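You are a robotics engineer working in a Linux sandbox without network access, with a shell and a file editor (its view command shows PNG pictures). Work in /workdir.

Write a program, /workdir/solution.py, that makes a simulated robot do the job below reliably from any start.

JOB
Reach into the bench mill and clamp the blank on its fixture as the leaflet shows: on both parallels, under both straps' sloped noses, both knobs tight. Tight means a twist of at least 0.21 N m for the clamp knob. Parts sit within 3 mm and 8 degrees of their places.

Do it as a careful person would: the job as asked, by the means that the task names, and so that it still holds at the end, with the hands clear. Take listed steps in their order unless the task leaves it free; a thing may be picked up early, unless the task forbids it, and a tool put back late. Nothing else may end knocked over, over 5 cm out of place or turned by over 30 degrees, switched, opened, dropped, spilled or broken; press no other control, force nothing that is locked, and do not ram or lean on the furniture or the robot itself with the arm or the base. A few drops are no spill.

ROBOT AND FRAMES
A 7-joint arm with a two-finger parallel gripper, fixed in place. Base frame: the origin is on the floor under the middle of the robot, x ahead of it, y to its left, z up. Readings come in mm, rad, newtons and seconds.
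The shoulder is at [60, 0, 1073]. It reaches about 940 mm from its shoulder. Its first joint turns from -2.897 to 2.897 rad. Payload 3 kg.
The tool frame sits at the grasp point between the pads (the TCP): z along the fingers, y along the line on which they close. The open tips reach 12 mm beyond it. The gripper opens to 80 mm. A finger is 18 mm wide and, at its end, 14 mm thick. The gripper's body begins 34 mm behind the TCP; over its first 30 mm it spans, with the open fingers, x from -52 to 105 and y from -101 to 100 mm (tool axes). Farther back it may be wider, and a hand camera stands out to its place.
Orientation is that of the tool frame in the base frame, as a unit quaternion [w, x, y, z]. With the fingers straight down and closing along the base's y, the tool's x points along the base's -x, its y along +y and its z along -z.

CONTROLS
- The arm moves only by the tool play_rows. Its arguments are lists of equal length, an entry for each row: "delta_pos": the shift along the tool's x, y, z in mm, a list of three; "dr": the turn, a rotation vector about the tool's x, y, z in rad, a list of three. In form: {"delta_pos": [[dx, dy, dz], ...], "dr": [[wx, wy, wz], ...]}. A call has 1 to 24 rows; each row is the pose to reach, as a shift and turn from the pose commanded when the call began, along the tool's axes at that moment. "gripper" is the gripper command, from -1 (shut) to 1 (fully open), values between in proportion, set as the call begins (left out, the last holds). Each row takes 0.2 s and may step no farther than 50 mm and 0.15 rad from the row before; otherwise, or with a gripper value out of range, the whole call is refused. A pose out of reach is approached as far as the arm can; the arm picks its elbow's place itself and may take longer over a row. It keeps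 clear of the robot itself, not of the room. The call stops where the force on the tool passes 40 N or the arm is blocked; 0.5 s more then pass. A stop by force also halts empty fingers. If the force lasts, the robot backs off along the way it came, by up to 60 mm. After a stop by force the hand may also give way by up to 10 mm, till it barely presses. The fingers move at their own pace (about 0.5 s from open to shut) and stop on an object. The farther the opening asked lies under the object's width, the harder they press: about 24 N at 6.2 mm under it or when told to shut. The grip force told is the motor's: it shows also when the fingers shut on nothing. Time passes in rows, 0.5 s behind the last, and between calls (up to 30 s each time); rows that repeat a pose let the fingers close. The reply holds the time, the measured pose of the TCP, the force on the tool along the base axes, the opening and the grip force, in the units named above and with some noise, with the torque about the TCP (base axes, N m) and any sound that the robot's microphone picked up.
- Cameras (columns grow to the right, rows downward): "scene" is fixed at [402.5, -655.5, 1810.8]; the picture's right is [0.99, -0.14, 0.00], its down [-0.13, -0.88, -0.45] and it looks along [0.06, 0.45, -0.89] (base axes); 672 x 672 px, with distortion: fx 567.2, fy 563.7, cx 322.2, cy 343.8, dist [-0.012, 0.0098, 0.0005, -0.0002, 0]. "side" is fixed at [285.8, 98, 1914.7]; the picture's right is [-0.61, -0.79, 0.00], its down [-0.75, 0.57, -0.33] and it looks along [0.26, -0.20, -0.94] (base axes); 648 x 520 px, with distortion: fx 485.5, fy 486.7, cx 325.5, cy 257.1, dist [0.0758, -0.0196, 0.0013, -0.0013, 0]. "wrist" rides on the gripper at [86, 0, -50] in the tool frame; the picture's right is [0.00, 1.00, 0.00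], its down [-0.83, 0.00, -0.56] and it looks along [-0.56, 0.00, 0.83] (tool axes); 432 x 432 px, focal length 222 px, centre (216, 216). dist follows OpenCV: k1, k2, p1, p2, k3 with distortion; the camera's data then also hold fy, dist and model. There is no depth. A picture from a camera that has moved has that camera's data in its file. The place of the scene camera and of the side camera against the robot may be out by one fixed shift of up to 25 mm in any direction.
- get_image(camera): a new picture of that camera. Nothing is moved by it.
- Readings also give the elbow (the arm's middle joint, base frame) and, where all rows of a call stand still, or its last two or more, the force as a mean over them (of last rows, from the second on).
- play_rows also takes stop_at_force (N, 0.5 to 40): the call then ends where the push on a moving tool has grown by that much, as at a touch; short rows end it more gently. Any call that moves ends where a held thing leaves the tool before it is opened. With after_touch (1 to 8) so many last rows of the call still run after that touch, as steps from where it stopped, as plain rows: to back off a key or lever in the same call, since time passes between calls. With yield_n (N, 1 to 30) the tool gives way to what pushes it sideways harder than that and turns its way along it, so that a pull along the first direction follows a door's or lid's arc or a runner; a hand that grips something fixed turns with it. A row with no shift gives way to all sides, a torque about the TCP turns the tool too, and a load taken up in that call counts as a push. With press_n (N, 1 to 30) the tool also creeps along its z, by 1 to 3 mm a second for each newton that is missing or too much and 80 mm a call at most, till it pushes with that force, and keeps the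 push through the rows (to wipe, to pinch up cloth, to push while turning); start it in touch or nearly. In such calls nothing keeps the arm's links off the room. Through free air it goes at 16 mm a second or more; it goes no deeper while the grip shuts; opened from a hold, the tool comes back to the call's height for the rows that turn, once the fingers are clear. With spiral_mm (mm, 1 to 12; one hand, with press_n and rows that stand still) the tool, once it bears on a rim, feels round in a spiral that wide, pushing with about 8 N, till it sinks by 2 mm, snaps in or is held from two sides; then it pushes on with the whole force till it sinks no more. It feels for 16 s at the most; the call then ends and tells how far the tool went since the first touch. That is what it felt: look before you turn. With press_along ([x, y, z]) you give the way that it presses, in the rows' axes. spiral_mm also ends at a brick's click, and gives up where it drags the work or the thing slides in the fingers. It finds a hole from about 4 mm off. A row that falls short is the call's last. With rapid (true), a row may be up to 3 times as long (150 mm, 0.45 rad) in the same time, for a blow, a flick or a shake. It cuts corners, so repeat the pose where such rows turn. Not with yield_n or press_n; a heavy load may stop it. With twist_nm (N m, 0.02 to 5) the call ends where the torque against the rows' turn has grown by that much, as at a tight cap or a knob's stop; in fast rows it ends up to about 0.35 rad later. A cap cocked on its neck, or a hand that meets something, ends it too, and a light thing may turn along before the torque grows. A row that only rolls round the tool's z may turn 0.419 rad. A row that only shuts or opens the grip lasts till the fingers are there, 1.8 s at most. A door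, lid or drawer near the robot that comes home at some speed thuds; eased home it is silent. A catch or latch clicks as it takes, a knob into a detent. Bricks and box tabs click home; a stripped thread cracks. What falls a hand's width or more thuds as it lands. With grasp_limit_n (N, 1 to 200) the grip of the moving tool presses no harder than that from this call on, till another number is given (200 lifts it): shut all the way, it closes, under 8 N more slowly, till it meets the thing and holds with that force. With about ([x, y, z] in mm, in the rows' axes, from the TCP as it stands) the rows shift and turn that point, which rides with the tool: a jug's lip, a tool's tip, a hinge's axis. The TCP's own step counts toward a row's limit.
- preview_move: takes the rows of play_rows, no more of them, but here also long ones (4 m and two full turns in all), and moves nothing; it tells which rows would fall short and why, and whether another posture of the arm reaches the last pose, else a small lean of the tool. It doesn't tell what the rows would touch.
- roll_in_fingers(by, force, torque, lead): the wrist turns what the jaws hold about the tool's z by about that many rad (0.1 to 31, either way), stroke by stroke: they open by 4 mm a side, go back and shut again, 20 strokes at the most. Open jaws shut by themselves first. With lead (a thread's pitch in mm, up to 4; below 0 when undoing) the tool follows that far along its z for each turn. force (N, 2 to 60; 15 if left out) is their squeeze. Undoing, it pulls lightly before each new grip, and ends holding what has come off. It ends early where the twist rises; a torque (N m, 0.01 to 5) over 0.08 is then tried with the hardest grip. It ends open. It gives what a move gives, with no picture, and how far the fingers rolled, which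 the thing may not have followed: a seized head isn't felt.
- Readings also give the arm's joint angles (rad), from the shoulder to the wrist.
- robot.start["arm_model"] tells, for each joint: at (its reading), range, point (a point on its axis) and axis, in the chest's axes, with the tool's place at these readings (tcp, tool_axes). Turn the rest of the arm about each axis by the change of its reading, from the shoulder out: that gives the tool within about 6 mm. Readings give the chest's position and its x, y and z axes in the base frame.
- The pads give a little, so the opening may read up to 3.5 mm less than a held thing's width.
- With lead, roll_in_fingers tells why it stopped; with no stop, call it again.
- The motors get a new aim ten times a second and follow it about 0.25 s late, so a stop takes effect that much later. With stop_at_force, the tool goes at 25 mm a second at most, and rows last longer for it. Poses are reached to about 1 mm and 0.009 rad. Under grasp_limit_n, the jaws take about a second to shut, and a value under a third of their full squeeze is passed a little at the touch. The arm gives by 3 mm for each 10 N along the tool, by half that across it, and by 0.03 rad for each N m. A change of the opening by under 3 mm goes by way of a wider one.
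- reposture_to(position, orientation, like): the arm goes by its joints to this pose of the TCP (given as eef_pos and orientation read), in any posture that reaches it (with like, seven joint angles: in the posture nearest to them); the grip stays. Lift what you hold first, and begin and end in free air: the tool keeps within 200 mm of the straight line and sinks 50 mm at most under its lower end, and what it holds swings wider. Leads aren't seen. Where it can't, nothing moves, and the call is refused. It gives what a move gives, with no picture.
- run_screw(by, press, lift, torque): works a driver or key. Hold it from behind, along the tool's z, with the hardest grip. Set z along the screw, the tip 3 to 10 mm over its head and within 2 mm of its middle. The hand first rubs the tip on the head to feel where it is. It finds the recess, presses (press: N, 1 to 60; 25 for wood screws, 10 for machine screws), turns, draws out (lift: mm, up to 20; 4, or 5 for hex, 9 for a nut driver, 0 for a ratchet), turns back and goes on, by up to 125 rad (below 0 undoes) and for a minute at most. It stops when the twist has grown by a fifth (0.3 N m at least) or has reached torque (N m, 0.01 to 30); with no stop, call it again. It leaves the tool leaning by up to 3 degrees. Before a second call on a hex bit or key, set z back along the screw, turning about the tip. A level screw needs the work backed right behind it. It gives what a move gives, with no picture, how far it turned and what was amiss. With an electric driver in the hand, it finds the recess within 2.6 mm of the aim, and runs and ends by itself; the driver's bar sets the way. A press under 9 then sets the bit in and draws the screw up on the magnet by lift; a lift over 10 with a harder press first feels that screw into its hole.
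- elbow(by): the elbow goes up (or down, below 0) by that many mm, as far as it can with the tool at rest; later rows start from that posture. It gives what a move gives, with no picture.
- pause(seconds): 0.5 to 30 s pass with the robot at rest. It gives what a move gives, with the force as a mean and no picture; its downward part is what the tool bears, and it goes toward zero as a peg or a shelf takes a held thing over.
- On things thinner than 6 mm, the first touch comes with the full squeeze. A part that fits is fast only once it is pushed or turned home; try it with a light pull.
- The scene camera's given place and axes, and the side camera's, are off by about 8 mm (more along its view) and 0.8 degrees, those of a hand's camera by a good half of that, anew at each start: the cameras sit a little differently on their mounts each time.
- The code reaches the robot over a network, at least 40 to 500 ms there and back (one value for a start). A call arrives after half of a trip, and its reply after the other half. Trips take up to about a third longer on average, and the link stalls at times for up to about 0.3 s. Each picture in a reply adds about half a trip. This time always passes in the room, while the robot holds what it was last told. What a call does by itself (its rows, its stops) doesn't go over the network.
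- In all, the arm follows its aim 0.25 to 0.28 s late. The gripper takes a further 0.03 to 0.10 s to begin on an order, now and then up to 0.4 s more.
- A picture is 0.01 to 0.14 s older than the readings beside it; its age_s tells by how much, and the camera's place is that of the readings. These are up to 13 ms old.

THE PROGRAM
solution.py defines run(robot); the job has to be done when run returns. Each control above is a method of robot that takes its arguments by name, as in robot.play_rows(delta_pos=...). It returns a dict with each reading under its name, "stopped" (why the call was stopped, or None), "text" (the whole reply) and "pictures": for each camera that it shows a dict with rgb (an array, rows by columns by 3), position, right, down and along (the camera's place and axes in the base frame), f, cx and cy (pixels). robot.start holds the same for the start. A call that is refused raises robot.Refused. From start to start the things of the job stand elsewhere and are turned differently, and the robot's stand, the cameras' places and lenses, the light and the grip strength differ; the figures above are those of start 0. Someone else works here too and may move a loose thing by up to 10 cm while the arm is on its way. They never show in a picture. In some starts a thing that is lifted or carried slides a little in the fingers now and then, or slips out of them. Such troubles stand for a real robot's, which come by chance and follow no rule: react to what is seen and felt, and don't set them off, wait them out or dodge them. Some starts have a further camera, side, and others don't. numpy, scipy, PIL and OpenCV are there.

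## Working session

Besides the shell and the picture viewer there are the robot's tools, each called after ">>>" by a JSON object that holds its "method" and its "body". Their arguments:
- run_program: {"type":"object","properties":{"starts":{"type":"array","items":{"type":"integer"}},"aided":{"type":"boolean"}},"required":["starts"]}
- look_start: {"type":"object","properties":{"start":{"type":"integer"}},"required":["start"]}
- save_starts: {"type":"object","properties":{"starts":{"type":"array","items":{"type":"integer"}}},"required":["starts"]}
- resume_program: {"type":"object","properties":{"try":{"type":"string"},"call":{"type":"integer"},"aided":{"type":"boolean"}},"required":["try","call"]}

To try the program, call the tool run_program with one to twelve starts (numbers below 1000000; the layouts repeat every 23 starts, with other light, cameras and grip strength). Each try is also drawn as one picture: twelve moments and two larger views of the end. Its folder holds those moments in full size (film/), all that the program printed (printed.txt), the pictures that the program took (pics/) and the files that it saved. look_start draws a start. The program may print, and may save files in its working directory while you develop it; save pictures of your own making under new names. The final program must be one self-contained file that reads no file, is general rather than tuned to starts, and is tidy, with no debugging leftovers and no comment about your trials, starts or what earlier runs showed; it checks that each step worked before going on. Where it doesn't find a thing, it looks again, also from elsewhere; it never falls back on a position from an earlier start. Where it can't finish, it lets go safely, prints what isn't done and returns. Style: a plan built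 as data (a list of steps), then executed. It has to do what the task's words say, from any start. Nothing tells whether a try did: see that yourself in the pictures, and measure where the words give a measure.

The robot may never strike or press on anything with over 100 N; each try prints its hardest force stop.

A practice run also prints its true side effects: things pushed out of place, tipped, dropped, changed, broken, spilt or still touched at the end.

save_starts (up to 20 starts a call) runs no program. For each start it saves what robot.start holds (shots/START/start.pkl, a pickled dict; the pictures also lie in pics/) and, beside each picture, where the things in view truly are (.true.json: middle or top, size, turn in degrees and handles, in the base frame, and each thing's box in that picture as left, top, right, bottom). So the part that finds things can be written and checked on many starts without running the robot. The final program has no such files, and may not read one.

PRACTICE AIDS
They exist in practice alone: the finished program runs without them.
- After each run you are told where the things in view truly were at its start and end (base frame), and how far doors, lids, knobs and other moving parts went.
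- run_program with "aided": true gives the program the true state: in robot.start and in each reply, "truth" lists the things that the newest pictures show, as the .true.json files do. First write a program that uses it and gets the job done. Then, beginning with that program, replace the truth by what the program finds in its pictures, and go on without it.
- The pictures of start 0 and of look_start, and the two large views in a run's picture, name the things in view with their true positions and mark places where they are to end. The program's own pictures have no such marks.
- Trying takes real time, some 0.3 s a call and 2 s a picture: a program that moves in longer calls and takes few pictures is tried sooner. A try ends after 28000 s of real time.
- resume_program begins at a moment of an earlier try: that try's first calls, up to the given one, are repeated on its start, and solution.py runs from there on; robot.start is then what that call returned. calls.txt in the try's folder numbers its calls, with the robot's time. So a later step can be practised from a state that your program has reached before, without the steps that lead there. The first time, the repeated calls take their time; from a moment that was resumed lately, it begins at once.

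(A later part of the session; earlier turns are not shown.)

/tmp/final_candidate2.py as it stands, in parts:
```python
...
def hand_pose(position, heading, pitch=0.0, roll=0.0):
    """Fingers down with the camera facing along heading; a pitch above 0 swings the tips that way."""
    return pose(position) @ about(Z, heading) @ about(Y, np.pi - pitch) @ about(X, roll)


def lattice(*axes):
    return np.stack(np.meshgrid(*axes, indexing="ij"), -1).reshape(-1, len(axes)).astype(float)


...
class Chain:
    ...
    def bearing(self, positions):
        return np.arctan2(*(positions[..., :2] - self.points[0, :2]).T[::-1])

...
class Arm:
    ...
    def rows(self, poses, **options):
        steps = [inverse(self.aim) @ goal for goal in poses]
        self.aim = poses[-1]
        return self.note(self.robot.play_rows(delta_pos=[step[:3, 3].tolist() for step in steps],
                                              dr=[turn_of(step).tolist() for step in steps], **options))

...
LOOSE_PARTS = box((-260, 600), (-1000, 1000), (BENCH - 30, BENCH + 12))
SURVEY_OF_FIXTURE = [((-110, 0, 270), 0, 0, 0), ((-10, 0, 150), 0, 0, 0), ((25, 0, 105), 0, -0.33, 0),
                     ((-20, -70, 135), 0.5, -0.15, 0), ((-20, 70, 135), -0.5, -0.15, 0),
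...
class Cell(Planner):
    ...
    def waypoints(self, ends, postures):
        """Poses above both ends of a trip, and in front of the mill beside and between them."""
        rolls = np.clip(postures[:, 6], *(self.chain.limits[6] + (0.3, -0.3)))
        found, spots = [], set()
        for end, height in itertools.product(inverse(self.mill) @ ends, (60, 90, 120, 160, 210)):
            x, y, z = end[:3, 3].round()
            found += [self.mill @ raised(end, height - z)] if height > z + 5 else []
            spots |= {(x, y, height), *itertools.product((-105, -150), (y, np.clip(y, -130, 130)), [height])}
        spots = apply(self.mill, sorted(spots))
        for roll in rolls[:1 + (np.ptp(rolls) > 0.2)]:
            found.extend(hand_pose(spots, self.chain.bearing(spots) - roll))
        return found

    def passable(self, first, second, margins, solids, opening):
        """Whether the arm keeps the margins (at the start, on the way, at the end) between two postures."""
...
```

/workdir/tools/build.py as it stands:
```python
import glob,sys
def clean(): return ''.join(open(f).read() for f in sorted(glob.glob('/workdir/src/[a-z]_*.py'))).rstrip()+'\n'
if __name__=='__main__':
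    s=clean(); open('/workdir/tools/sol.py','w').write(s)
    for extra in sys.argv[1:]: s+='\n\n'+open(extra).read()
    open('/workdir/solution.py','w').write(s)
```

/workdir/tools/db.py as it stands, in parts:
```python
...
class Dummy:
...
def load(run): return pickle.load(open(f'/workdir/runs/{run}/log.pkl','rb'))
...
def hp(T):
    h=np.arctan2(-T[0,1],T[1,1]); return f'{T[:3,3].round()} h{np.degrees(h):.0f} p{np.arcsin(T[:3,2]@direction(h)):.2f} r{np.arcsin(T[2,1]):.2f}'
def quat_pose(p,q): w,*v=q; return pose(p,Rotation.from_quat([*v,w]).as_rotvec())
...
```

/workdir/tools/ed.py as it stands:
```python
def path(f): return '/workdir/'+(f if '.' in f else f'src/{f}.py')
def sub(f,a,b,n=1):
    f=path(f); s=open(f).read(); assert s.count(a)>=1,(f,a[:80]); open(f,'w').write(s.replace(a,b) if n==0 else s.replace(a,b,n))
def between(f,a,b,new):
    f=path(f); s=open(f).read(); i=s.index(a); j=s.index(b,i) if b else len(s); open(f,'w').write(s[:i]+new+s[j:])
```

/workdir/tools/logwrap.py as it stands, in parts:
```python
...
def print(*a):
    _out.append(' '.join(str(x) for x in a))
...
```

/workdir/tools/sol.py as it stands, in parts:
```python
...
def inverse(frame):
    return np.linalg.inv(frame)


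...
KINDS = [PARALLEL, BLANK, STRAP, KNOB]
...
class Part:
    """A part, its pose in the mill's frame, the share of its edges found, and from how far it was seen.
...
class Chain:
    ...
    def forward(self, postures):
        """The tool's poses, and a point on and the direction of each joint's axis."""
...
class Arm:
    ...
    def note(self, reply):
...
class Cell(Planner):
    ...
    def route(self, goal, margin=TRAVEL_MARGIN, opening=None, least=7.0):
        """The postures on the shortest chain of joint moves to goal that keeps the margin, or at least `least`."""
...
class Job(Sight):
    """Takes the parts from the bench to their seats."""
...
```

View /workdir/view/m.png

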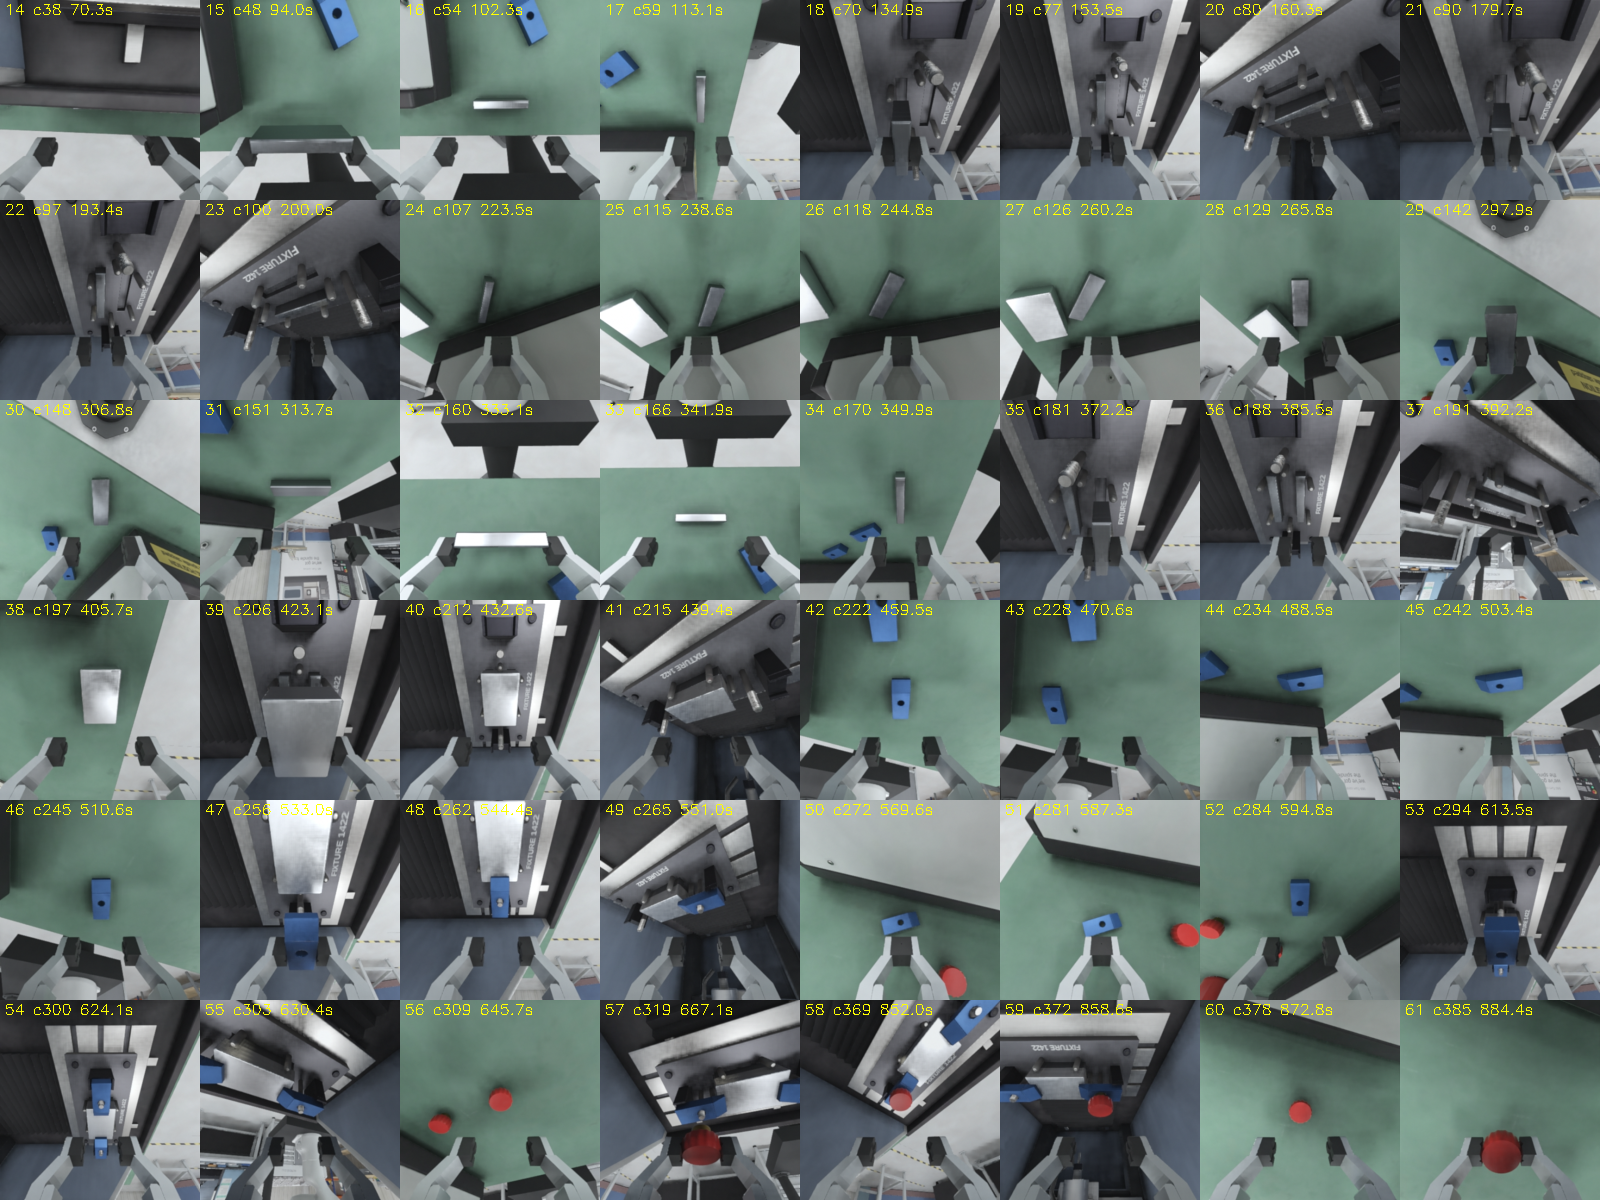

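```bash
cd /workdir && cat > /tmp/t3.py <<'EOF'
import glob,re,numpy as np
rows=[]
num=lambda s:[float(v) for v in s.split()]
for f in sorted(glob.glob('runs/0*/out.txt')):
    L=open(f).read().split('\n')
    for i,l in enumerate(L):
        m=re.match(r'\s+LOST (\w+) at \[(.*?)\]',l)
        if not m: continue
        prev=[re.match(r'(seat|carry|drag) (\w+) \[(.*?)\]',x) for x in L[:i]]; prev=[x for x in prev if x][-1]
        nx=[re.match(r'(seat|carry|drag) (\w+) \[(.*?)\]',x) for x in L[i:]]; nx=[num(x[3]) for x in nx if x and x[2]==m[1]]
        h=np.array(num(m[2]))
        nx=min(nx[:3],key=lambda p:np.hypot(*(p-h)[:2])) if nx else None
        rows.append((h[2],f[5:-8],m[1],h,nx,num(prev[3])))
rows.sort(key=lambda r:r[0])
print(len(rows),len(glob.glob('runs/0*/out.txt')))
for z,f,k,h,nx,p in rows: print(f.replace('_start',':'),k[:5],h.astype(int),'->',nx and np.array(nx).astype(int), nx and int(np.hypot(*(nx-h)[:2])))
EOF
python3 /tmp/t3.py | tr -s ' ' | paste - - | cut -c1-170
```

```text
24 153	036:151 strap [ 32 -501 -54] -> [ 28 -497 -93] 5
042:162 blank [-158 265 -52] -> [-157 262 -89] 3	032:125 paral [ -8 294 -18] -> [-27 268 -88] 32
032:125 blank [-23 414 -14] -> [-21 413 -89] 2	032:127 blank [-131 372 -12] -> [-137 385 -89] 14
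034:238 blank [-51 324 -11] -> [-46 320 -89] 6	035:142 blank [-34 365 -11] -> [-39 349 -89] 16
038:1000 blank [-89 388 -10] -> [-87 388 -89] 2	042:170 blank [-80 386 -10] -> [-94 381 -89] 14
034:169 paral [-122 360 -9] -> [-121 361 -88] 1	034:261 paral [-122 362 -8] -> [-121 359 -88] 3
032:134 paral [-80 319 -7] -> [-80 337 -94] 18	034:169 paral [-161 260 -7] -> [-153 262 -94] 8
034:169 paral [-122 361 -7] -> [-121 363 -88] 2	034:238 paral [-161 259 -7] -> [-169 266 -94] 10
035:143 paral [-168 280 -7] -> [-58 257 -88] 112	038:1006 paral [-70 318 59] -> None None
036:152 paral [-17 -6 64] -> [-17 12 9] 18	032:127 paral [-105 323 90] -> [-110 327 -88] 6
035:147 paral [16 2 90] -> [ 7 14 10] 15	042:170 blank [-71 280 126] -> [-94 381 -89] 103
035:147 blank [-87 229 127] -> [-91 335 -89] 106	032:134 blank [-99 147 158] -> [-85 271 -89] 124
035:142 blank [-106 321 161] -> [-39 349 -89] 72	
```

```bash
cd /workdir && export OMP_NUM_THREADS=1 && cat > /tmp/t2.py <<'EOF'
from db import *
trips=[]
for run in sorted(glob.glob('/workdir/runs/042_*')+glob.glob('/workdir/runs/036_*')):
    run=run.split('/')[-1]; log=load(run); st=pickle.load(open(f'/workdir/runs/{run}/states.pkl','rb'))
    start={k:v for k,v in log[0][2].items() if k not in('pictures','truth')}
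    for i in range(2,len(log)):
        if len(st[i]['load']) and not len(st[i-1]['load']):
            k=i
            while k<len(log) and log[k][0]!='get_image' and len(st[k]['load']): k+=1
            if k>=len(log) or not len(st[k]['load']) or k<i+3: continue
            R=lambda r:{a:b for a,b in r.items() if a not in('pictures','truth','text')}
            trips.append((run,start,st[i+2],R(log[i+1][2]),R(log[k-1][2])))
pickle.dump(trips,open('/tmp/trips.pkl','wb')); print(len(trips))
EOF
cat > /tmp/t4.py <<'EOF'
from db import *
import time
trips=pickle.load(open('/tmp/trips.pkl','rb'))
res=[]
for run,start,st,a,b in trips[::2]:
    j=Job(Dummy({**start,'pictures':{'wrist':{'rgb':np.ones((100,100,3))}}}))
    P=lambda ps:[Part(KINDS[k],*r) for k,*r in ps]
    j.mill,j.leaflet,j.load,j.loose,j.seated=st['mill'],st['leaflet'],st['load'],P(st['loose']),P(st['seated']); j.arm.note(a)
    goal=quat_pose(b['eef_pos'],b['orientation']); t=time.time(); r=j.route(goal,least=1.5); t=time.time()-t
    if r is None: print(run,'none'); continue
    q=np.vstack([np.linspace(x,y,40) for x,y in zip(r,r[1:])]); p=(inverse(j.mill)@j.chain.forward(q)[0])[:,:3,3]
    d=np.linalg.norm(np.diff(p,axis=0),axis=1); out=abs(p[1:,1])>185
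    res.append((p[:,2].max(),p[1:][out,2].max() if out.any() else np.nan,p[:,0].min(),d.sum(),abs(np.diff(q[:,6])).sum(),len(r)-1,t,((p[1:,2]+100)*d*out).sum()/100))
    if len(sys.argv)>1 and len(res)<25: print(run[-3:],' | '.join(hp(x)[:-11] for x in inverse(j.mill)@j.chain.forward(np.array(r))[0]))
res=np.array(res); print(len(res),'zmax zmax_out xmin len roll legs time risk'); print(np.nanmean(res,0)); print(np.nanpercentile(res,[10,50,90,100],axis=0))
EOF
cd tools && PYTHONPATH=$PYTHONPATH:. timeout 500 python3 /tmp/t2.py && PYTHONPATH=$PYTHONPATH:. timeout 500 python3 /tmp/t4.py v | tr -s ' '
```

```text
221
148 [-81. 392. -8.] h-30 | [-82. 392. 60.] h-30 | [-105. 130. 160.] h-64 p | [16. -0. 90.] h-82 p | [16. -0. 61.] h-90 p
148 [-81. 320. -9.] h60 p | [-105. 320. 60.] h120 p | [-105. 130. 160.] h107 p | [-17. 1. 63.] h90 p
148 [ 186. -474. -13.] h2 | [-105. -474. 60.] h-9 p | [-105. -130. 160.] h33 p | [ 4. 59. 94.] h90 
148 [ -81. -410. -9.] h32 p | [-150. -130. 120.] h66 p | [ 0. 62. 98.] h150 
149 [-73. 353. -8.] h51 p | [-105. 354. 90.] h53 p | [-105. 130. 160.] h39 p | [17. -0. 90.] h24 p | [17. 0. 63.] h90 p
149 [-74. 367. -12.] h145 | [-105. 367. 60.] h120 p | [-105. 130. 160.] h105 p | [-1. -1. 90.] h90 p | [-1. -1. 70.] h90 p
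149 [ -80. -326. -13.] h163 p- | [-105. -327. 90.] h163 p- | [-105. -130. 160.] h-176 p- | [ -0. -62. 96.] h90 p-
149 [ 103. -291. -14.] h-90 p | [ 79. -402. -35.] h-105 p-
150 [-81. 322. -7.] h152 p | [-105. 322. 90.] h153 p- | [-105. 130. 160.] h142 p | [16. -1. 90.] h126 p | [16. -1. 62.] h90 p
150 [-134. 375. -15.] h168 p | [-150. 130. 120.] h151 p | [-0. 0. 90.] h90 p- | [-0. 0. 68.] h90 p-
150 [ -81. -360. -17.] h90 | [-105. -360. 90.] h50 p | [-105. -130. 160.] h78 p | [ 0. 62. 94.] h90 
150 [ -48. -270. -11.] h84 | [ -80. -320. -36.] h93 p
150 [ 97. -336. -8.] h102 | [ 80. -401. -35.] h107 
151 [-41. 405. -5.] h-17 | [-105. 404. 60.] h-18 p | [-105. 130. 160.] h-81 p | [18. 5. 90.] h-94 p | [18. 5. 66.] h-90 p
151 [-80. 357. -12.] h88 p | [-105. 356. 90.] h120 p | [-105. 130. 160.] h103 p | [-0. -1. 90.] h90 p | [ 0. -1. 69.] h90 p-
151 [ 18. -502. -15.] h20 | [-105. -501. 60.] h23 p | [-105. -130. 160.] h55 p | [ 0. -63. 120.] h103 p | [ 0. -63. 95.] h90 
151 [ 54. -262. -11.] h87 | [ -81. -322. -32.] h76 
152 [-202. 265. -6.] h-103 | [-105. 264. 120.] h-129 p | [-105. 130. 120.] h-141 p | [17. -4. 90.] h-159 p | [17. -4. 66.] h90 
152 [-44. 323. -12.] h3 | [-105. 323. 120.] h7 | [-105. 130. 120.] h-9 | [-0. 0. 90.] h90 p | [-0. 0. 69.] h90 p
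152 [ -67. -282. -13.] h112 | [ -79. -344. -40.] h90 
152 [ 44. -358. -11.] h-107 p- | [ 40. -399. -35.] h-105 p
152 [ 118. -284. -17.] h-89 p | [ 40. -402. -36.] h-89 p
153 [-81. 294. -15.] h48 p | [-95. 348. -36.] h120 p
153 [ 2. 321. -20.] h147 p | [ 31. 404. 60.] h-30 p | [ 31. 404. -32.] h-30 p
111 zmax zmax_out xmin len roll legs time risk
[109.68 101.47 -90.93 452. 1. 2.77 0.73 463.62]
[[ -12.12 -12.79 -150. 70.87 0.09 1. 0.02 53.3 ]
 [ 123.18 122.79 -105. 514.76 0.72 3. 0.6 484.34]
 [ 160. 151.63 -3. 651.03 2.17 4. 1.43 839.18]
 [ 210. 209.67 80.65 948.33 4.52 4. 4.62 1065.33]]
```

```bash
cd /workdir && export OMP_NUM_THREADS=1 && cat > /tmp/e.py <<'EOF'
from ed import *
sub('g_cell','''            found.extend(hand_pose(spots, self.chain.bearing(spots) - roll))
''','''            found.extend(hand_pose(spots, self.chain.bearing(spots) - roll))
        if len(self.load):
            found.extend(self.mill @ LOW_WAY_IN)
''')
sub('g_cell','''SURVEY_OF_FIXTURE = ''','''LOW_WAY_IN = np.concatenate([hand_pose(lattice((-105, -125), (-250, -130, 130, 250), (50, 70, 90)), heading)
                             for heading in (0, np.pi)])
SURVEY_OF_FIXTURE = ''')
EOF
PYTHONPATH=$PYTHONPATH:tools python3 /tmp/e.py && python3 tools/build.py && cp /tmp/final_candidate2.py solution.py && cd tools && PYTHONPATH=$PYTHONPATH:. timeout 500 python3 /tmp/t4.py v | tr -s ' '
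```

```text
148 [-81. 392. -8.] h-30 | [-105. 250. 90.] h0 | [-105. 130. 160.] h-45 | [16. -0. 90.] h-63 | [16. -0. 61.] h-90 p
148 [-81. 320. -9.] h60 p | [-105. 320. 60.] h120 p | [-105. 130. 160.] h107 p | [-17. 1. 63.] h90 p
148 [ 186. -474. -13.] h2 | [-105. -474. 60.] h-9 p | [-105. -250. 90.] h0 p | [-105. -130. 120.] h33 p | [ 4. 59. 94.] h90 
148 [ -81. -410. -9.] h32 p | [-105. -250. 70.] h0 p | [-125. -130. 90.] h0 | [ 0. 62. 98.] h150 
149 [-73. 353. -8.] h51 p | [-105. 354. 90.] h53 p | [-105. 130. 160.] h39 p | [17. -0. 90.] h24 p | [17. 0. 63.] h90 p
149 [-74. 367. -12.] h145 | [-125. 250. 90.] h180 p | [-105. 130. 120.] h105 p | [-1. -1. 90.] h90 p | [-1. -1. 70.] h90 p
149 [ -80. -326. -13.] h163 p- | [-105. -327. 60.] h163 p- | [-105. -250. 90.] h180 p | [-105. -130. 120.] h85 p | [ -0. -62. 96.] h90 p-
149 [ 103. -291. -14.] h-90 p | [ 79. -402. -35.] h-105 p-
150 [-81. 322. -7.] h152 p | [-105. 322. 90.] h153 p- | [-105. 130. 160.] h142 p | [16. -1. 90.] h126 p | [16. -1. 62.] h90 p
150 [-134. 375. -15.] h168 p | [-125. 250. 90.] h180 | [-105. 130. 120.] h148 p | [-0. 0. 90.] h90 p- | [-0. 0. 68.] h90 p-
150 [ -81. -360. -17.] h90 | [-125. -250. 90.] h0 | [-105. -130. 90.] h0 | [ 0. 62. 94.] h90 
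150 [ -48. -270. -11.] h84 | [ -80. -320. -36.] h93 p
150 [ 97. -336. -8.] h102 | [ 80. -401. -35.] h107 
151 [-41. 405. -5.] h-17 | [-105. 404. 60.] h-18 p | [-105. 130. 160.] h-81 p | [18. 5. 90.] h-94 p | [18. 5. 66.] h-90 p
151 [-80. 357. -12.] h88 p | [-105. 356. 90.] h120 p | [-105. 130. 160.] h103 p | [-0. -1. 90.] h90 p | [ 0. -1. 69.] h90 p-
151 [ 18. -502. -15.] h20 | [-125. -250. 90.] h-0 | [-105. -63. 120.] h62 p | [ 0. -63. 95.] h90 
151 [ 54. -262. -11.] h87 | [ -81. -322. -32.] h76 
152 [-202. 265. -6.] h-103 | [-105. 264. 120.] h-129 p | [-105. 130. 120.] h-141 p | [17. -4. 90.] h-159 p | [17. -4. 66.] h90 
152 [-44. 323. -12.] h3 | [-105. 323. 120.] h7 | [-105. 130. 120.] h-9 | [-0. 0. 90.] h90 p | [-0. 0. 69.] h90 p
152 [ -67. -282. -13.] h112 | [ -79. -344. -40.] h90 
152 [ 44. -358. -11.] h-107 p- | [ 40. -399. -35.] h-105 p
152 [ 118. -284. -17.] h-89 p | [ 40. -402. -36.] h-89 p
153 [-81. 294. -15.] h48 p | [-95. 348. -36.] h120 p
153 [ 2. 321. -20.] h147 p | [ 31. 404. 60.] h-30 p | [ 31. 404. -32.] h-30 p
111 zmax zmax_out xmin len roll legs time risk
[ 93.27 84. -94.45 428.13 1.82 2.95 1.12 384.12]
[[ -12.12 -12.79 -134.02 70.87 0.1 1. 0.03 53.3 ]
 [ 120. 105.95 -105. 489.83 1.69 3. 1. 402.2 ]
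 [ 160. 139.79 -3. 602.88 4.26 4. 2.13 614.27]
 [ 209.67 209.67 80.65 903.74 5.84 5. 5.94 964.19]]
```

```bash
cd /workdir && cp /tmp/src_bak11/g_cell.py src/g_cell.py && python3 tools/build.py && cmp solution.py /tmp/final_candidate2.py && sed -n '68,100p;220,232p' runs/043_start1013/calls.txt | xargs | sed 's/play_rows/./g'; python3 - <<'EOF'
import glob,cv2,numpy as np
fs=sorted(glob.glob('/workdir/runs/043_start1013/pics/*_wrist.png'))
ims=[cv2.imread(fs[k]) for k in (18,19,20,21,22,23,42,43)]
cv2.imwrite('/workdir/view/m.png',np.vstack([np.hstack(ims[:4]),np.hstack(ims[4:])]))
EOF
```

```text
68 133.5 s . 69 134.6 s . 70 134.9 s get_image 71 136.5 s . 72 138.7 s . 73 140.8 s . 74 150.3 s . 75 151.7 s . 76 153.3 s . 77 153.5 s get_image 78 158.4 s . 79 160.0 s reposture_to 80 160.3 s get_image 81 163.0 s . 82 167.4 s . 83 169.1 s reposture_to 84 170.4 s . 85 173.2 s . 86 174.7 s . 87 176.3 s . 88 178.1 s . 89 179.5 s . 90 179.7 s get_image 91 181.3 s . 92 183.5 s . 93 185.8 s . 94 190.1 s . 95 191.6 s . 96 193.2 s . 97 193.4 s get_image 98 198.1 s . 99 199.8 s reposture_to 100 200.0 s get_image 220 457.5 s reposture_to 221 459.3 s . 222 459.5 s get_image 223 462.9 s . 224 465.7 s . 225 467.2 s . 226 468.8 s . 227 470.3 s . 228 470.6 s get_image 229 479.5 s . 230 481.5 s . 231 482.7 s reposture_to 232 486.7 s .
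```

View /workdir/view/m.png

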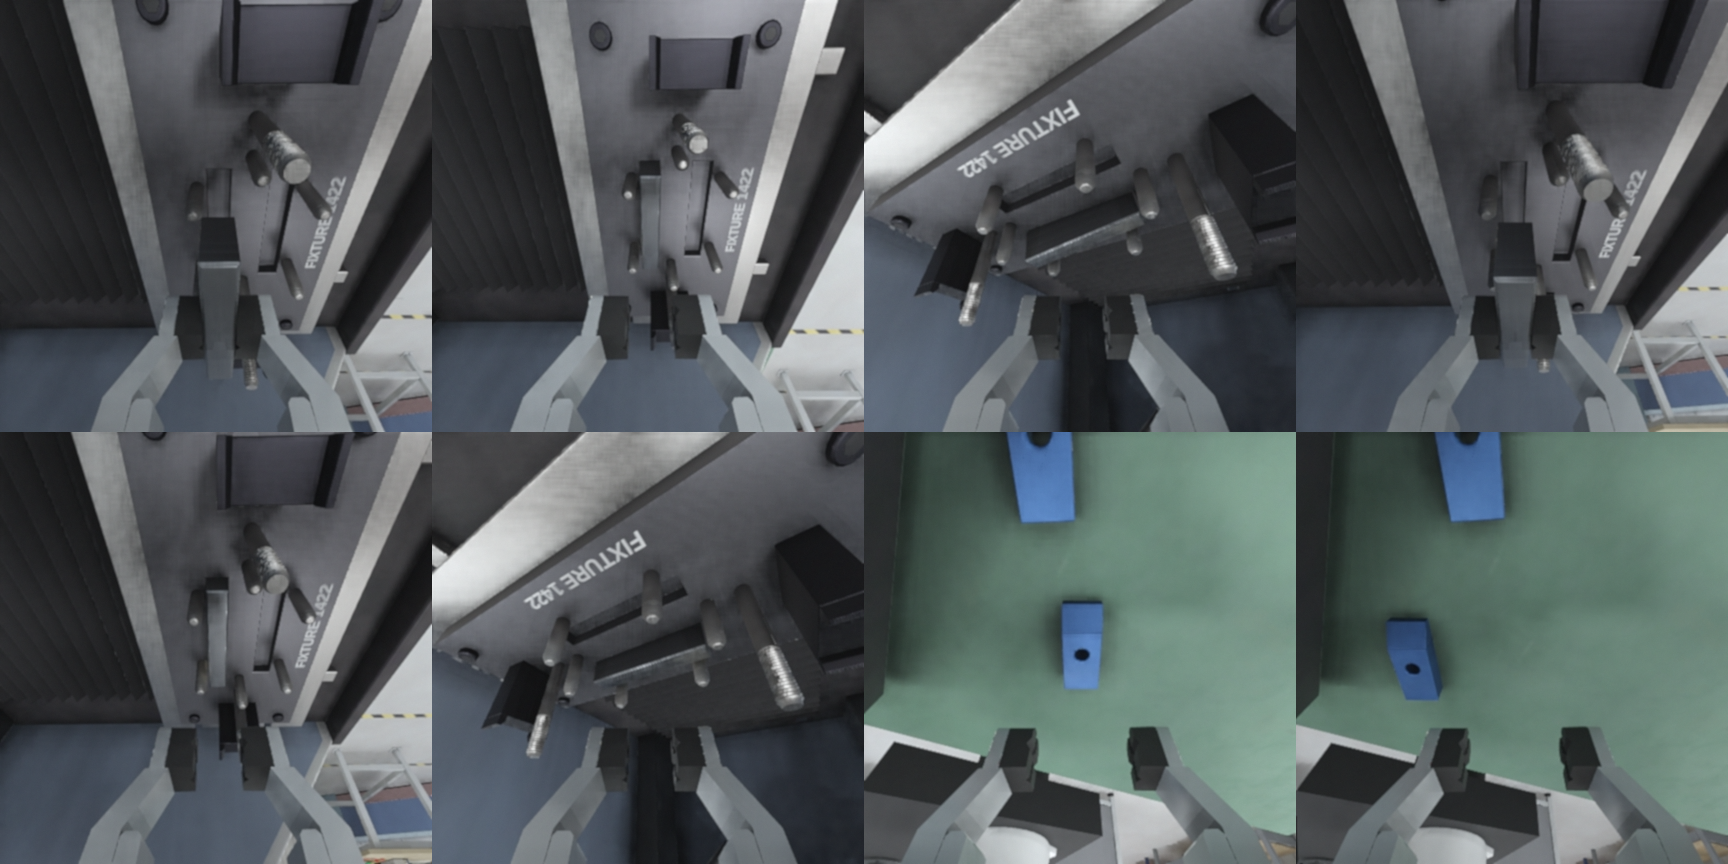

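```bash
cd /workdir && grep -h -o -E 'stopped in row [0-9]+: [a-z ]+' runs/03[2-8]_*/out.txt runs/04*/out.txt | cut -d: -f2 | sort | uniq -c; grep -l -E 'passed|blocked' runs/03[2-8]_*/out.txt runs/04*/out.txt; python3 tools/build.py tools/logwrap.py
```

```text
     50  it sank and bears again
      1  the arm was blocked 
      6  the force on the tool passed its limit at 
     18  the held thing left the tool 
     13  touch 
runs/032_start123/out.txt
runs/032_start131/out.txt
runs/034_start238/out.txt
runs/035_start138/out.txt
runs/035_start143/out.txt
runs/036_start151/out.txt
```

>>> {"method": "run_program", "body": {"starts": [174,175,176,177,178,179,180,181,182,183,184,185], "aided": true}}

```text
start 174: the program ran to its end; ended at 846 s after 344 calls; force stops 0; side effects: none; picture: runs/044_start174/film.png
truly, at the start (base frame, mm): short blank middle [135.0, 709.0, 751.0], turned 133.0 degrees; short parallel middle [169.0, 806.0, 752.0], turned -153.0 degrees; clamp strap middle [852.0, 215.0, 747.0], turned -125.0 degrees; short parallel middle [268.0, 702.0, 752.0], turned -24.0 degrees; clamp strap middle [681.0, 177.0, 747.0], turned -75.0 degrees; clamp knob middle [695.0, 446.0, 753.0], turned -37.0 degrees; clamp knob middle [652.0, 266.0, 752.0], turned 32.0 degrees
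truly, at the end (base frame, mm): short blank middle [474.0, 545.0, 868.0], turned 134.0 degrees; clamp strap middle [518.0, 501.0, 886.0], turned -45.0 degrees; short parallel middle [462.0, 532.0, 845.0], turned -45.0 degrees; clamp strap middle [430.0, 589.0, 886.0], turned 135.0 degrees; clamp knob middle [518.0, 501.0, 905.0], turned 168.0 degrees; clamp knob middle [430.0, 588.0, 905.0], turned -101.0 degrees
done: the hand clear

start 175: the program ran to its end; ended at 981 s after 384 calls; force stops 0; side effects: none; picture: runs/044_start175/film.png
truly, at the start (base frame, mm): short blank middle [553.0, 396.0, 751.0], turned 4.0 degrees; short parallel middle [416.0, 351.0, 752.0], turned -103.0 degrees; clamp strap middle [470.0, -211.0, 747.0], turned 46.0 degrees; short parallel middle [703.0, 349.0, 752.0], turned -93.0 degrees; clamp strap middle [542.0, -155.0, 747.0], turned -68.0 degrees; clamp knob middle [738.0, -154.0, 752.0], turned 29.0 degrees; clamp knob middle [668.0, -250.0, 752.0], turned -7.0 degrees
truly, at the end (base frame, mm): short blank middle [621.0, 99.0, 868.0], turned 90.0 degrees; short parallel middle [637.0, 101.0, 845.0], turned 90.0 degrees; clamp strap middle [620.0, 162.0, 886.0], turned 90.0 degrees; short parallel middle [603.0, 100.0, 845.0], turned -90.0 degrees; clamp strap middle [621.0, 38.0, 886.0], turned -90.0 degrees; clamp knob middle [620.0, 38.0, 905.0], turned -126.0 degrees; clamp knob middle [620.0, 162.0, 905.0], turned -124.0 degrees
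done: the hand clear

start 176: the program ran to its end; ended at 950 s after 438 calls; force stops 0; side effects: none; picture: runs/044_start176/film.png
truly, at the start (base frame, mm): short blank middle [112.0, 749.0, 751.0], turned -171.0 degrees; short parallel middle [325.0, 747.0, 752.0], turned -68.0 degrees; clamp strap middle [516.0, 200.0, 747.0], turned 17.0 degrees; short parallel middle [167.0, 595.0, 752.0], turned 93.0 degrees; clamp strap middle [661.0, 305.0, 747.0], turned 0.0 degrees; clamp knob middle [547.0, 268.0, 752.0], turned 161.0 degrees; clamp knob middle [741.0, 232.0, 752.0], turned 66.0 degrees
truly, at the end (base frame, mm): short blank middle [439.0, 509.0, 868.0], turned 135.0 degrees; short parallel middle [427.0, 497.0, 845.0], turned 135.0 degrees; clamp strap middle [394.0, 553.0, 886.0], turned 135.0 degrees; clamp strap middle [482.0, 465.0, 886.0], turned -45.0 degrees; clamp knob middle [482.0, 465.0, 905.0], turned 8.0 degrees; clamp knob middle [395.0, 553.0, 905.0], turned -130.0 degrees
done: the hand clear

start 177: the program ran to its end; ended at 1023 s after 440 calls; force stops 0; side effects: none; picture: runs/044_start177/film.png
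truly, at the start (base frame, mm): short blank middle [866.0, 278.0, 751.0], turned -107.0 degrees; short parallel middle [626.0, 128.0, 752.0], turned 47.0 degrees; clamp strap middle [350.0, -169.0, 747.0], turned 102.0 degrees; short parallel middle [784.0, 94.0, 752.0], turned 130.0 degrees; clamp strap middle [464.0, -276.0, 747.0], turned -37.0 degrees; clamp knob middle [419.0, -374.0, 752.0], turned -169.0 degrees; clamp knob middle [619.0, -397.0, 752.0], turned 173.0 degrees
truly, at the end (base frame, mm): short blank middle [651.0, -84.0, 868.0], turned -135.0 degrees; clamp strap middle [694.0, -41.0, 886.0], turned 45.0 degrees; short parallel middle [639.0, -73.0, 845.0], turned 45.0 degrees; clamp strap middle [607.0, -129.0, 886.0], turned -135.0 degrees; clamp knob middle [694.0, -41.0, 905.0], turned 142.0 degrees; clamp knob middle [607.0, -129.0, 905.0], turned -79.0 degrees
done: the hand clear

start 178: the program ran to its end; ended at 1158 s after 493 calls; force stops 0; side effects: none; picture: runs/044_start178/film.png
truly, at the start (base frame, mm): short blank middle [163.0, 720.0, 751.0], turned 163.0 degrees; short parallel middle [306.0, 719.0, 752.0], turned -94.0 degrees; clamp strap middle [843.0, 142.0, 747.0], turned 13.0 degrees; short parallel middle [241.0, 560.0, 752.0], turned -123.0 degrees; clamp strap middle [659.0, 245.0, 747.0], turned 83.0 degrees; clamp knob middle [896.0, 302.0, 752.0], turned -122.0 degrees; clamp knob middle [713.0, 120.0, 752.0], turned 75.0 degrees
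truly, at the end (base frame, mm): short blank middle [510.0, 509.0, 868.0], turned 135.0 degrees; short parallel middle [521.0, 522.0, 845.0], turned -45.0 degrees; clamp strap middle [465.0, 553.0, 886.0], turned 135.0 degrees; short parallel middle [497.0, 497.0, 845.0], turned -45.0 degrees; clamp strap middle [552.0, 467.0, 886.0], turned -45.0 degrees; clamp knob middle [553.0, 465.0, 905.0], turned -165.0 degrees; clamp knob middle [465.0, 553.0, 905.0], turned -124.0 degrees
done: the hand clear

start 179: the program ran to its end; ended at 766 s after 382 calls; force stops 0; side effects: none; picture: runs/044_start179/film.png
truly, at the start (base frame, mm): short blank middle [593.0, 572.0, 751.0], turned -9.0 degrees; short parallel middle [625.0, 484.0, 752.0], turned -23.0 degrees; clamp strap middle [624.0, -310.0, 747.0], turned 50.0 degrees; short parallel middle [433.0, 479.0, 752.0], turned 112.0 degrees; clamp strap middle [778.0, -101.0, 747.0], turned 54.0 degrees; clamp knob middle [642.0, -51.0, 752.0], turned -87.0 degrees; clamp knob middle [469.0, -111.0, 752.0], turned -2.0 degrees
truly, at the end (base frame, mm): short blank middle [593.0, 572.0, 751.0], turned -9.0 degrees; short parallel middle [637.0, 199.0, 845.0], turned -89.0 degrees; clamp strap middle [624.0, -310.0, 747.0], turned 50.0 degrees; short parallel middle [509.0, 373.0, 814.0], turned 153.0 degrees; clamp strap middle [778.0, -101.0, 747.0], turned 54.0 degrees; clamp knob middle [642.0, -51.0, 752.0], turned -87.0 degrees; clamp knob middle [469.0, -111.0, 752.0], turned -2.0 degrees
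stopped: a parallel cannot be found; not done: both parallels in their pockets; the blank on the parallels; both straps on their studs, noses on the b

start 180: the program ran to its end; ended at 907 s after 390 calls; force stops 0; side effects: none; picture: runs/044_start180/film.png
truly, at the start (base frame, mm): short blank middle [16.0, 775.0, 751.0], turned -63.0 degrees; short parallel middle [60.0, 678.0, 752.0], turned -138.0 degrees; clamp strap middle [405.0, 202.0, 747.0], turned 34.0 degrees; short parallel middle [-115.0, 708.0, 752.0], turned -109.0 degrees; clamp strap middle [525.0, 266.0, 747.0], turned -176.0 degrees; clamp knob middle [322.0, 234.0, 752.0], turned 30.0 degrees; clamp knob middle [643.0, 418.0, 752.0], turned 20.0 degrees
truly, at the end (base frame, mm): short blank middle [298.0, 509.0, 868.0], turned -45.0 degrees; short parallel middle [285.0, 497.0, 845.0], turned -44.0 degrees; clamp strap middle [341.0, 466.0, 886.0], turned -45.0 degrees; short parallel middle [309.0, 521.0, 845.0], turned -45.0 degrees; clamp strap middle [254.0, 553.0, 886.0], turned 135.0 degrees; clamp knob middle [253.0, 553.0, 905.0], turned 100.0 degrees; clamp knob middle [341.0, 465.0, 905.0], turned -129.0 degrees
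done: the hand clear

start 181: the program ran to its end; ended at 197 s after 98 calls; force stops 1, the hardest at 40 N; side effects: none; picture: runs/044_start181/film.png
truly, at the start (base frame, mm): short blank middle [416.0, 662.0, 751.0], turned -21.0 degrees; short parallel middle [453.0, 535.0, 752.0], turned -4.0 degrees; clamp strap middle [566.0, -65.0, 747.0], turned 48.0 degrees; short parallel middle [400.0, 318.0, 752.0], turned 69.0 degrees; clamp strap middle [649.0, -117.0, 747.0], turned 33.0 degrees; clamp knob middle [638.0, -212.0, 752.0], turned -37.0 degrees; clamp knob middle [474.0, 18.0, 752.0], turned 43.0 degrees
truly, at the end (base frame, mm): short blank middle [416.0, 662.0, 751.0], turned -21.0 degrees; short parallel middle [587.0, 251.0, 845.0], turned 90.0 degrees; clamp strap middle [566.0, -65.0, 747.0], turned 48.0 degrees; short parallel middle [384.0, 413.0, 746.0], turned 45.0 degrees; clamp strap middle [649.0, -117.0, 747.0], turned 33.0 degrees; clamp knob middle [638.0, -212.0, 752.0], turned -37.0 degrees; clamp knob middle [474.0, 18.0, 752.0], turned 43.0 degrees
stopped: a parallel cannot be reached; not done: both parallels in their pockets; the blank on the parallels; both straps on their studs, noses on the

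start 182: the program ran to its end; ended at 842 s after 365 calls; force stops 0; side effects: none; picture: runs/044_start182/film.png
truly, at the start (base frame, mm): short blank middle [688.0, 28.0, 751.0], turned 161.0 degrees; short parallel middle [856.0, 71.0, 752.0], turned 121.0 degrees; clamp strap middle [256.0, -466.0, 747.0], turned 120.0 degrees; short parallel middle [754.0, 59.0, 752.0], turned 130.0 degrees; clamp strap middle [269.0, -326.0, 747.0], turned -63.0 degrees; clamp knob middle [477.0, -553.0, 752.0], turned 158.0 degrees; clamp knob middle [330.0, -299.0, 752.0], turned 119.0 degrees
truly, at the end (base frame, mm): short blank middle [580.0, -226.0, 868.0], turned -135.0 degrees; short parallel middle [593.0, -238.0, 845.0], turned 45.0 degrees; clamp strap middle [623.0, -182.0, 886.0], turned 45.0 degrees; short parallel middle [568.0, -214.0, 845.0], turned 45.0 degrees; clamp strap middle [536.0, -270.0, 886.0], turned -135.0 degrees; clamp knob middle [536.0, -270.0, 905.0], turned -10.0 degrees; clamp knob middle [624.0, -182.0, 905.0], turned -14.0 degrees
done: the hand clear

start 183: the program ran to its end; ended at 960 s after 366 calls; force stops 0; side effects: none; picture: runs/044_start183/film.png
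truly, at the start (base frame, mm): short blank middle [863.0, 351.0, 751.0], turned 40.0 degrees; short parallel middle [903.0, 236.0, 752.0], turned 7.0 degrees; clamp strap middle [218.0, -314.0, 747.0], turned -29.0 degrees; short parallel middle [799.0, 177.0, 752.0], turned 161.0 degrees; clamp strap middle [527.0, -339.0, 747.0], turned -45.0 degrees; clamp knob middle [398.0, -84.0, 752.0], turned 110.0 degrees; clamp knob middle [617.0, -437.0, 752.0], turned 136.0 degrees
truly, at the end (base frame, mm): short blank middle [650.0, -85.0, 868.0], turned 45.0 degrees; short parallel middle [663.0, -97.0, 845.0], turned 45.0 degrees; clamp strap middle [695.0, -41.0, 886.0], turned 45.0 degrees; short parallel middle [639.0, -72.0, 845.0], turned -135.0 degrees; clamp strap middle [607.0, -127.0, 886.0], turned -135.0 degrees; clamp knob middle [694.0, -41.0, 905.0], turned -102.0 degrees; clamp knob middle [607.0, -129.0, 905.0], turned -25.0 degrees
done: the hand clear

start 184: the program ran to its end; ended at 952 s after 409 calls; force stops 0; side effects: none; picture: runs/044_start184/film.png
truly, at the start (base frame, mm): short blank middle [879.0, 141.0, 751.0], turned 82.0 degrees; short parallel middle [767.0, 28.0, 752.0], turned 105.0 degrees; clamp strap middle [473.0, -425.0, 747.0], turned -67.0 degrees; short parallel middle [852.0, -27.0, 752.0], turned -50.0 degrees; clamp strap middle [294.0, -351.0, 747.0], turned -55.0 degrees; clamp knob middle [533.0, -505.0, 752.0], turned -101.0 degrees; clamp knob middle [522.0, -604.0, 752.0], turned -39.0 degrees
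truly, at the end (base frame, mm): short blank middle [650.0, -226.0, 868.0], turned 45.0 degrees; short parallel middle [662.0, -238.0, 845.0], turned 45.0 degrees; clamp strap middle [607.0, -269.0, 886.0], turned -135.0 degrees; short parallel middle [638.0, -215.0, 845.0], turned -135.0 degrees; clamp strap middle [694.0, -183.0, 886.0], turned 45.0 degrees; clamp knob middle [607.0, -270.0, 905.0], turned 95.0 degrees; clamp knob middle [694.0, -183.0, 905.0], turned 146.0 degrees
done: the hand clear

start 185: the program ran to its end; ended at 982 s after 419 calls; force stops 0; side effects: none; picture: runs/044_start185/film.png
truly, at the start (base frame, mm): short blank middle [365.0, 699.0, 751.0], turned -86.0 degrees; short parallel middle [359.0, 518.0, 752.0], turned 93.0 degrees; clamp strap middle [473.0, 83.0, 747.0], turned -152.0 degrees; short parallel middle [485.0, 667.0, 752.0], turned 61.0 degrees; clamp strap middle [555.0, 147.0, 747.0], turned -149.0 degrees; clamp knob middle [631.0, -20.0, 752.0], turned -152.0 degrees; clamp knob middle [640.0, 91.0, 752.0], turned 105.0 degrees
truly, at the end (base frame, mm): short blank middle [520.0, 400.0, 868.0], turned -90.0 degrees; short parallel middle [537.0, 400.0, 845.0], turned 90.0 degrees; clamp strap middle [520.0, 462.0, 886.0], turned 90.0 degrees; short parallel middle [503.0, 400.0, 845.0], turned 90.0 degrees; clamp strap middle [520.0, 338.0, 886.0], turned -90.0 degrees; clamp knob middle [520.0, 462.0, 905.0], turned 120.0 degrees; clamp knob middle [520.0, 338.0, 905.0], turned -28.0 degrees
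done: the hand clear
```

```bash
cd /workdir; for s in 179 181; do echo == $s; cut -c1-170 runs/044_start$s/out.txt; done; for s in 174 175 176 177 178 180 182 183 184 185; do grep -H -E 'LOST|given up|passed|NOT SEATED' runs/044_start$s/out.txt | cut -c15-120; done
```

```text
== 179
fixture at [620.  199.8 840.2], turned 0.1 degrees, from 7 views
done: the fixture found
done: the parts looked for
seat parallel [-187.  279.  -88.] [17.  0.  5.] 9 w 12.0 t 55.1
   refined [-0.1 -0.3  0. ] [ 0.  -0.  -0.6] 0.71
   gripped True 11.9 30.3
   #40 play_rows stopped in row 9: the held thing left the tool 
   LOST parallel at [-114.  280.  -20.]
a parallel slipped out of the fingers
carry parallel [  5. 285. -88.] [-40. 440. -88.] 30 w 76.0 t 76.1
   refined [-0.7  0.1 -0. ] [-0. -0.  0.] 0.54
   gripped True 75.7 30.1
   lowered [0.6 0.3 2.7] [ 0.2 -0.1 -0.1] [-0.4, -0.7, 0.6]
seat parallel [-39. 438. -88.] [17.  0.  5.] 11 w 12.0 t 126.1
   refined [-1.4  0.6 -0. ] [-0.   0.  -0.8] 0.84
   gripped True 11.9 30.3
   lowered [ 0.  -0.1  7.3] [-0.3  0.2  0.3] [0.0, -0.3, -1.6]
   #84 play_rows  ['the tool went since the first touch: [-0.5, -0.9, -0.1]']
   seen [-0.6 -0.4 -0.9] [-1.3 -0.4  0.4] 0.63
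carry parallel [-137.  285.  -94.] [-120.  320.  -94.] 121 w 24.0 t 195.7
   refined [ 1.   0.  -0.4] [-0.   0.8 -0. ] 0.48
   gripped True 23.8 29.7
   lowered [-0.3  0.7 -0.5] [-0.1 -0.2  0.1] [-0.3, -1.2, -0.2]
carry parallel [-120.  320.  -94.] [-120.  360.  -87.] 37 w 76.0 t 230.9
   refined [-0.5 -0.   0. ] [-0.  -0.5  0. ] 0.86
   gripped True 75.7 29.6
   #123 play_rows stopped in row 16: the held thing left the tool 
   LOST parallel at [-127.  361.  -30.]
a parallel slipped out of the fingers
carry parallel [-130.  292.  -94.] [-120.  320.  -94.] 124 w 24.0 t 267.6
   refined [-0.4  0.   0.5] [-0.   1.8 -0. ] 0.52
   gripped True 23.7 30.6
   LOST parallel at [-128.  288.  -53.]
a parallel slipped out of the fingers
carry parallel [-129.  290.  -94.] [-120.  320.  -94.] 125 w 24.0 t 294.5
   refined [0.4 0.  0.8] [ 0.  -0.2 -0. ] 0.63
   gripped True 23.8 30.1
   lowered [0.2 4.2 0.1] [-0.  -0.2  0.2] [-1.3, -0.1, -0.2]
carry parallel [-120.  320.  -94.] [-120.  360.  -87.] 37 w 76.0 t 320.5
   refined [-0.3 -0.   0.1] [ 0.  -0.2  0. ] 0.79
   gripped True 75.7 30.5
   lowered [ 0.2 -0.6 -0.9] [0.2 0.2 0.1] [0.5, -0.1, -0.2]
seat parallel [-122.  362.  -88.] [-17.   0.   5.] 5 w 12.0 t 364.9
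   refined [0.4 0.4 0. ] [ 0.   0.  -0.8] 0.57
   gripped True 11.7 30.2
   #190 play_rows  ['heard: thud']
   LOST parallel at [-105.  131.  159.]
a parallel slipped out of the fingers
   rough [-104.9  151.1  -28. ] [53.3 90.7 -4.2]
   seen [-5.9 -0.4  5.5] [177.7   1.4  17.5] 0.39
   NOT SEATED [-101.1  144.8  -24.5] [-98.3   8.4  90. ]
   seen [-4.2 -0.6  3. ] [-174.7   -0.8  -18.4] 0.39
   NOT SEATED [-103.1  146.8  -25.4] [-94.7  13.9  88. ]
   rough None
   rough None
   rough [-114.7  165.5  -36.5] [-54.3 -14.  121.2]
   seen [-2.9 -3.1 -5.4] [ 20.2 -22.5  16.9] 0.36
   NOT SEATED [-107.9  164.8  -37.3] [-21.4   4.7 143.2]
   seen [ -1.3 -11.5   4.2] [-47.6 -60.7 -28.4] 0.5
   NOT SEATED [-110.4  172.8  -27.6] [  -0.7 -101.5  104.1]
   rough None
   rough [-110.   154.2  -26.4] [128.1 -71.9 100.8]
   seen [-2.   0.6  9. ] [-173.8    0.5   10.6] 0.36
   NOT SEATED [-103.2  150.6  -31.5] [ -0.7 -80.7 -47.5]
   seen [ 7.  36.7  1.8] [-149.6  -68.6  -38.2] 0.44
   NOT SEATED [-130.3  124.7  -37.1] [ 49.8 -50.8 -79.1]
stopped: a parallel cannot be found; not done: both parallels in their pockets; the blank on the parallels; both straps on their studs, noses on the blank; both knobs tig
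== 181
fixture at [570.3 250.3 840. ], turned 0.1 degrees, from 7 views
done: the fixture found
done: the parts looked for
carry parallel [-117.  284.  -88.] [-80. 320. -88.] 19 w 76.0 t 52.0
   refined [-0.2  0.1 -0. ] [0.  0.  0.1] 0.61
   gripped True 76.0 32.0
   lowered [-0.5 -0.  -0. ] [-0.  -0.1 -0.1] [0.3, 0.6, -0.1]
seat parallel [-79. 321. -88.] [17.  0.  5.] 5 w 12.0 t 81.0
   refined [-0.6  0.1  0. ] [-0.  -0.  -0.7] 0.66
   gripped True 11.8 32.2
   lowered [ 0.5 -0.1 -0.2] [-0.1 -0.2  0. ] [-1.0, -0.2, 1.1]
   seen [-0.  -0.2 -0.4] [-2.2 -0.7  0.9] 0.64
drag parallel [-170.   68.  -88.] [-170.  288.  -88.] 70 w 0.0 t 125.9
   refined [-1.   0.3  0. ] [0.  0.  0.4] 0.66
   #87 play_rows stopped in row 12: the force on the tool passed its limit at 40 N (the readings are from after the stop) 
stopped: a parallel cannot be reached; not done: both parallels in their pockets; the blank on the parallels; both straps on their studs, noses on the blank; both knobs t
177/out.txt:   LOST knob at [  80. -400.  -50.]
178/out.txt:   LOST parallel at [17.  0. 91.]
178/out.txt:   NOT SEATED [-6.9 -1.7 12. ] [-6.8 -5.7 79.4]
178/out.txt:   LOST parallel at [-40. 322. -36.]
178/out.txt:   LOST blank at [-105.  391.   90.]
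178/out.txt:   LOST blank at [-102.  391.  -52.]
178/out.txt:   LOST strap at [ -24. -495.  -55.]
180/out.txt:   NOT SEATED [  0.6 -61.8  70.8] [  0.2  -0.4 -42.1]
183/out.txt:   NOT SEATED [16.4  0.9  8.9] [ 6.  -3.6 90. ]
184/out.txt:   LOST blank at [-129.  397.  -13.]
```

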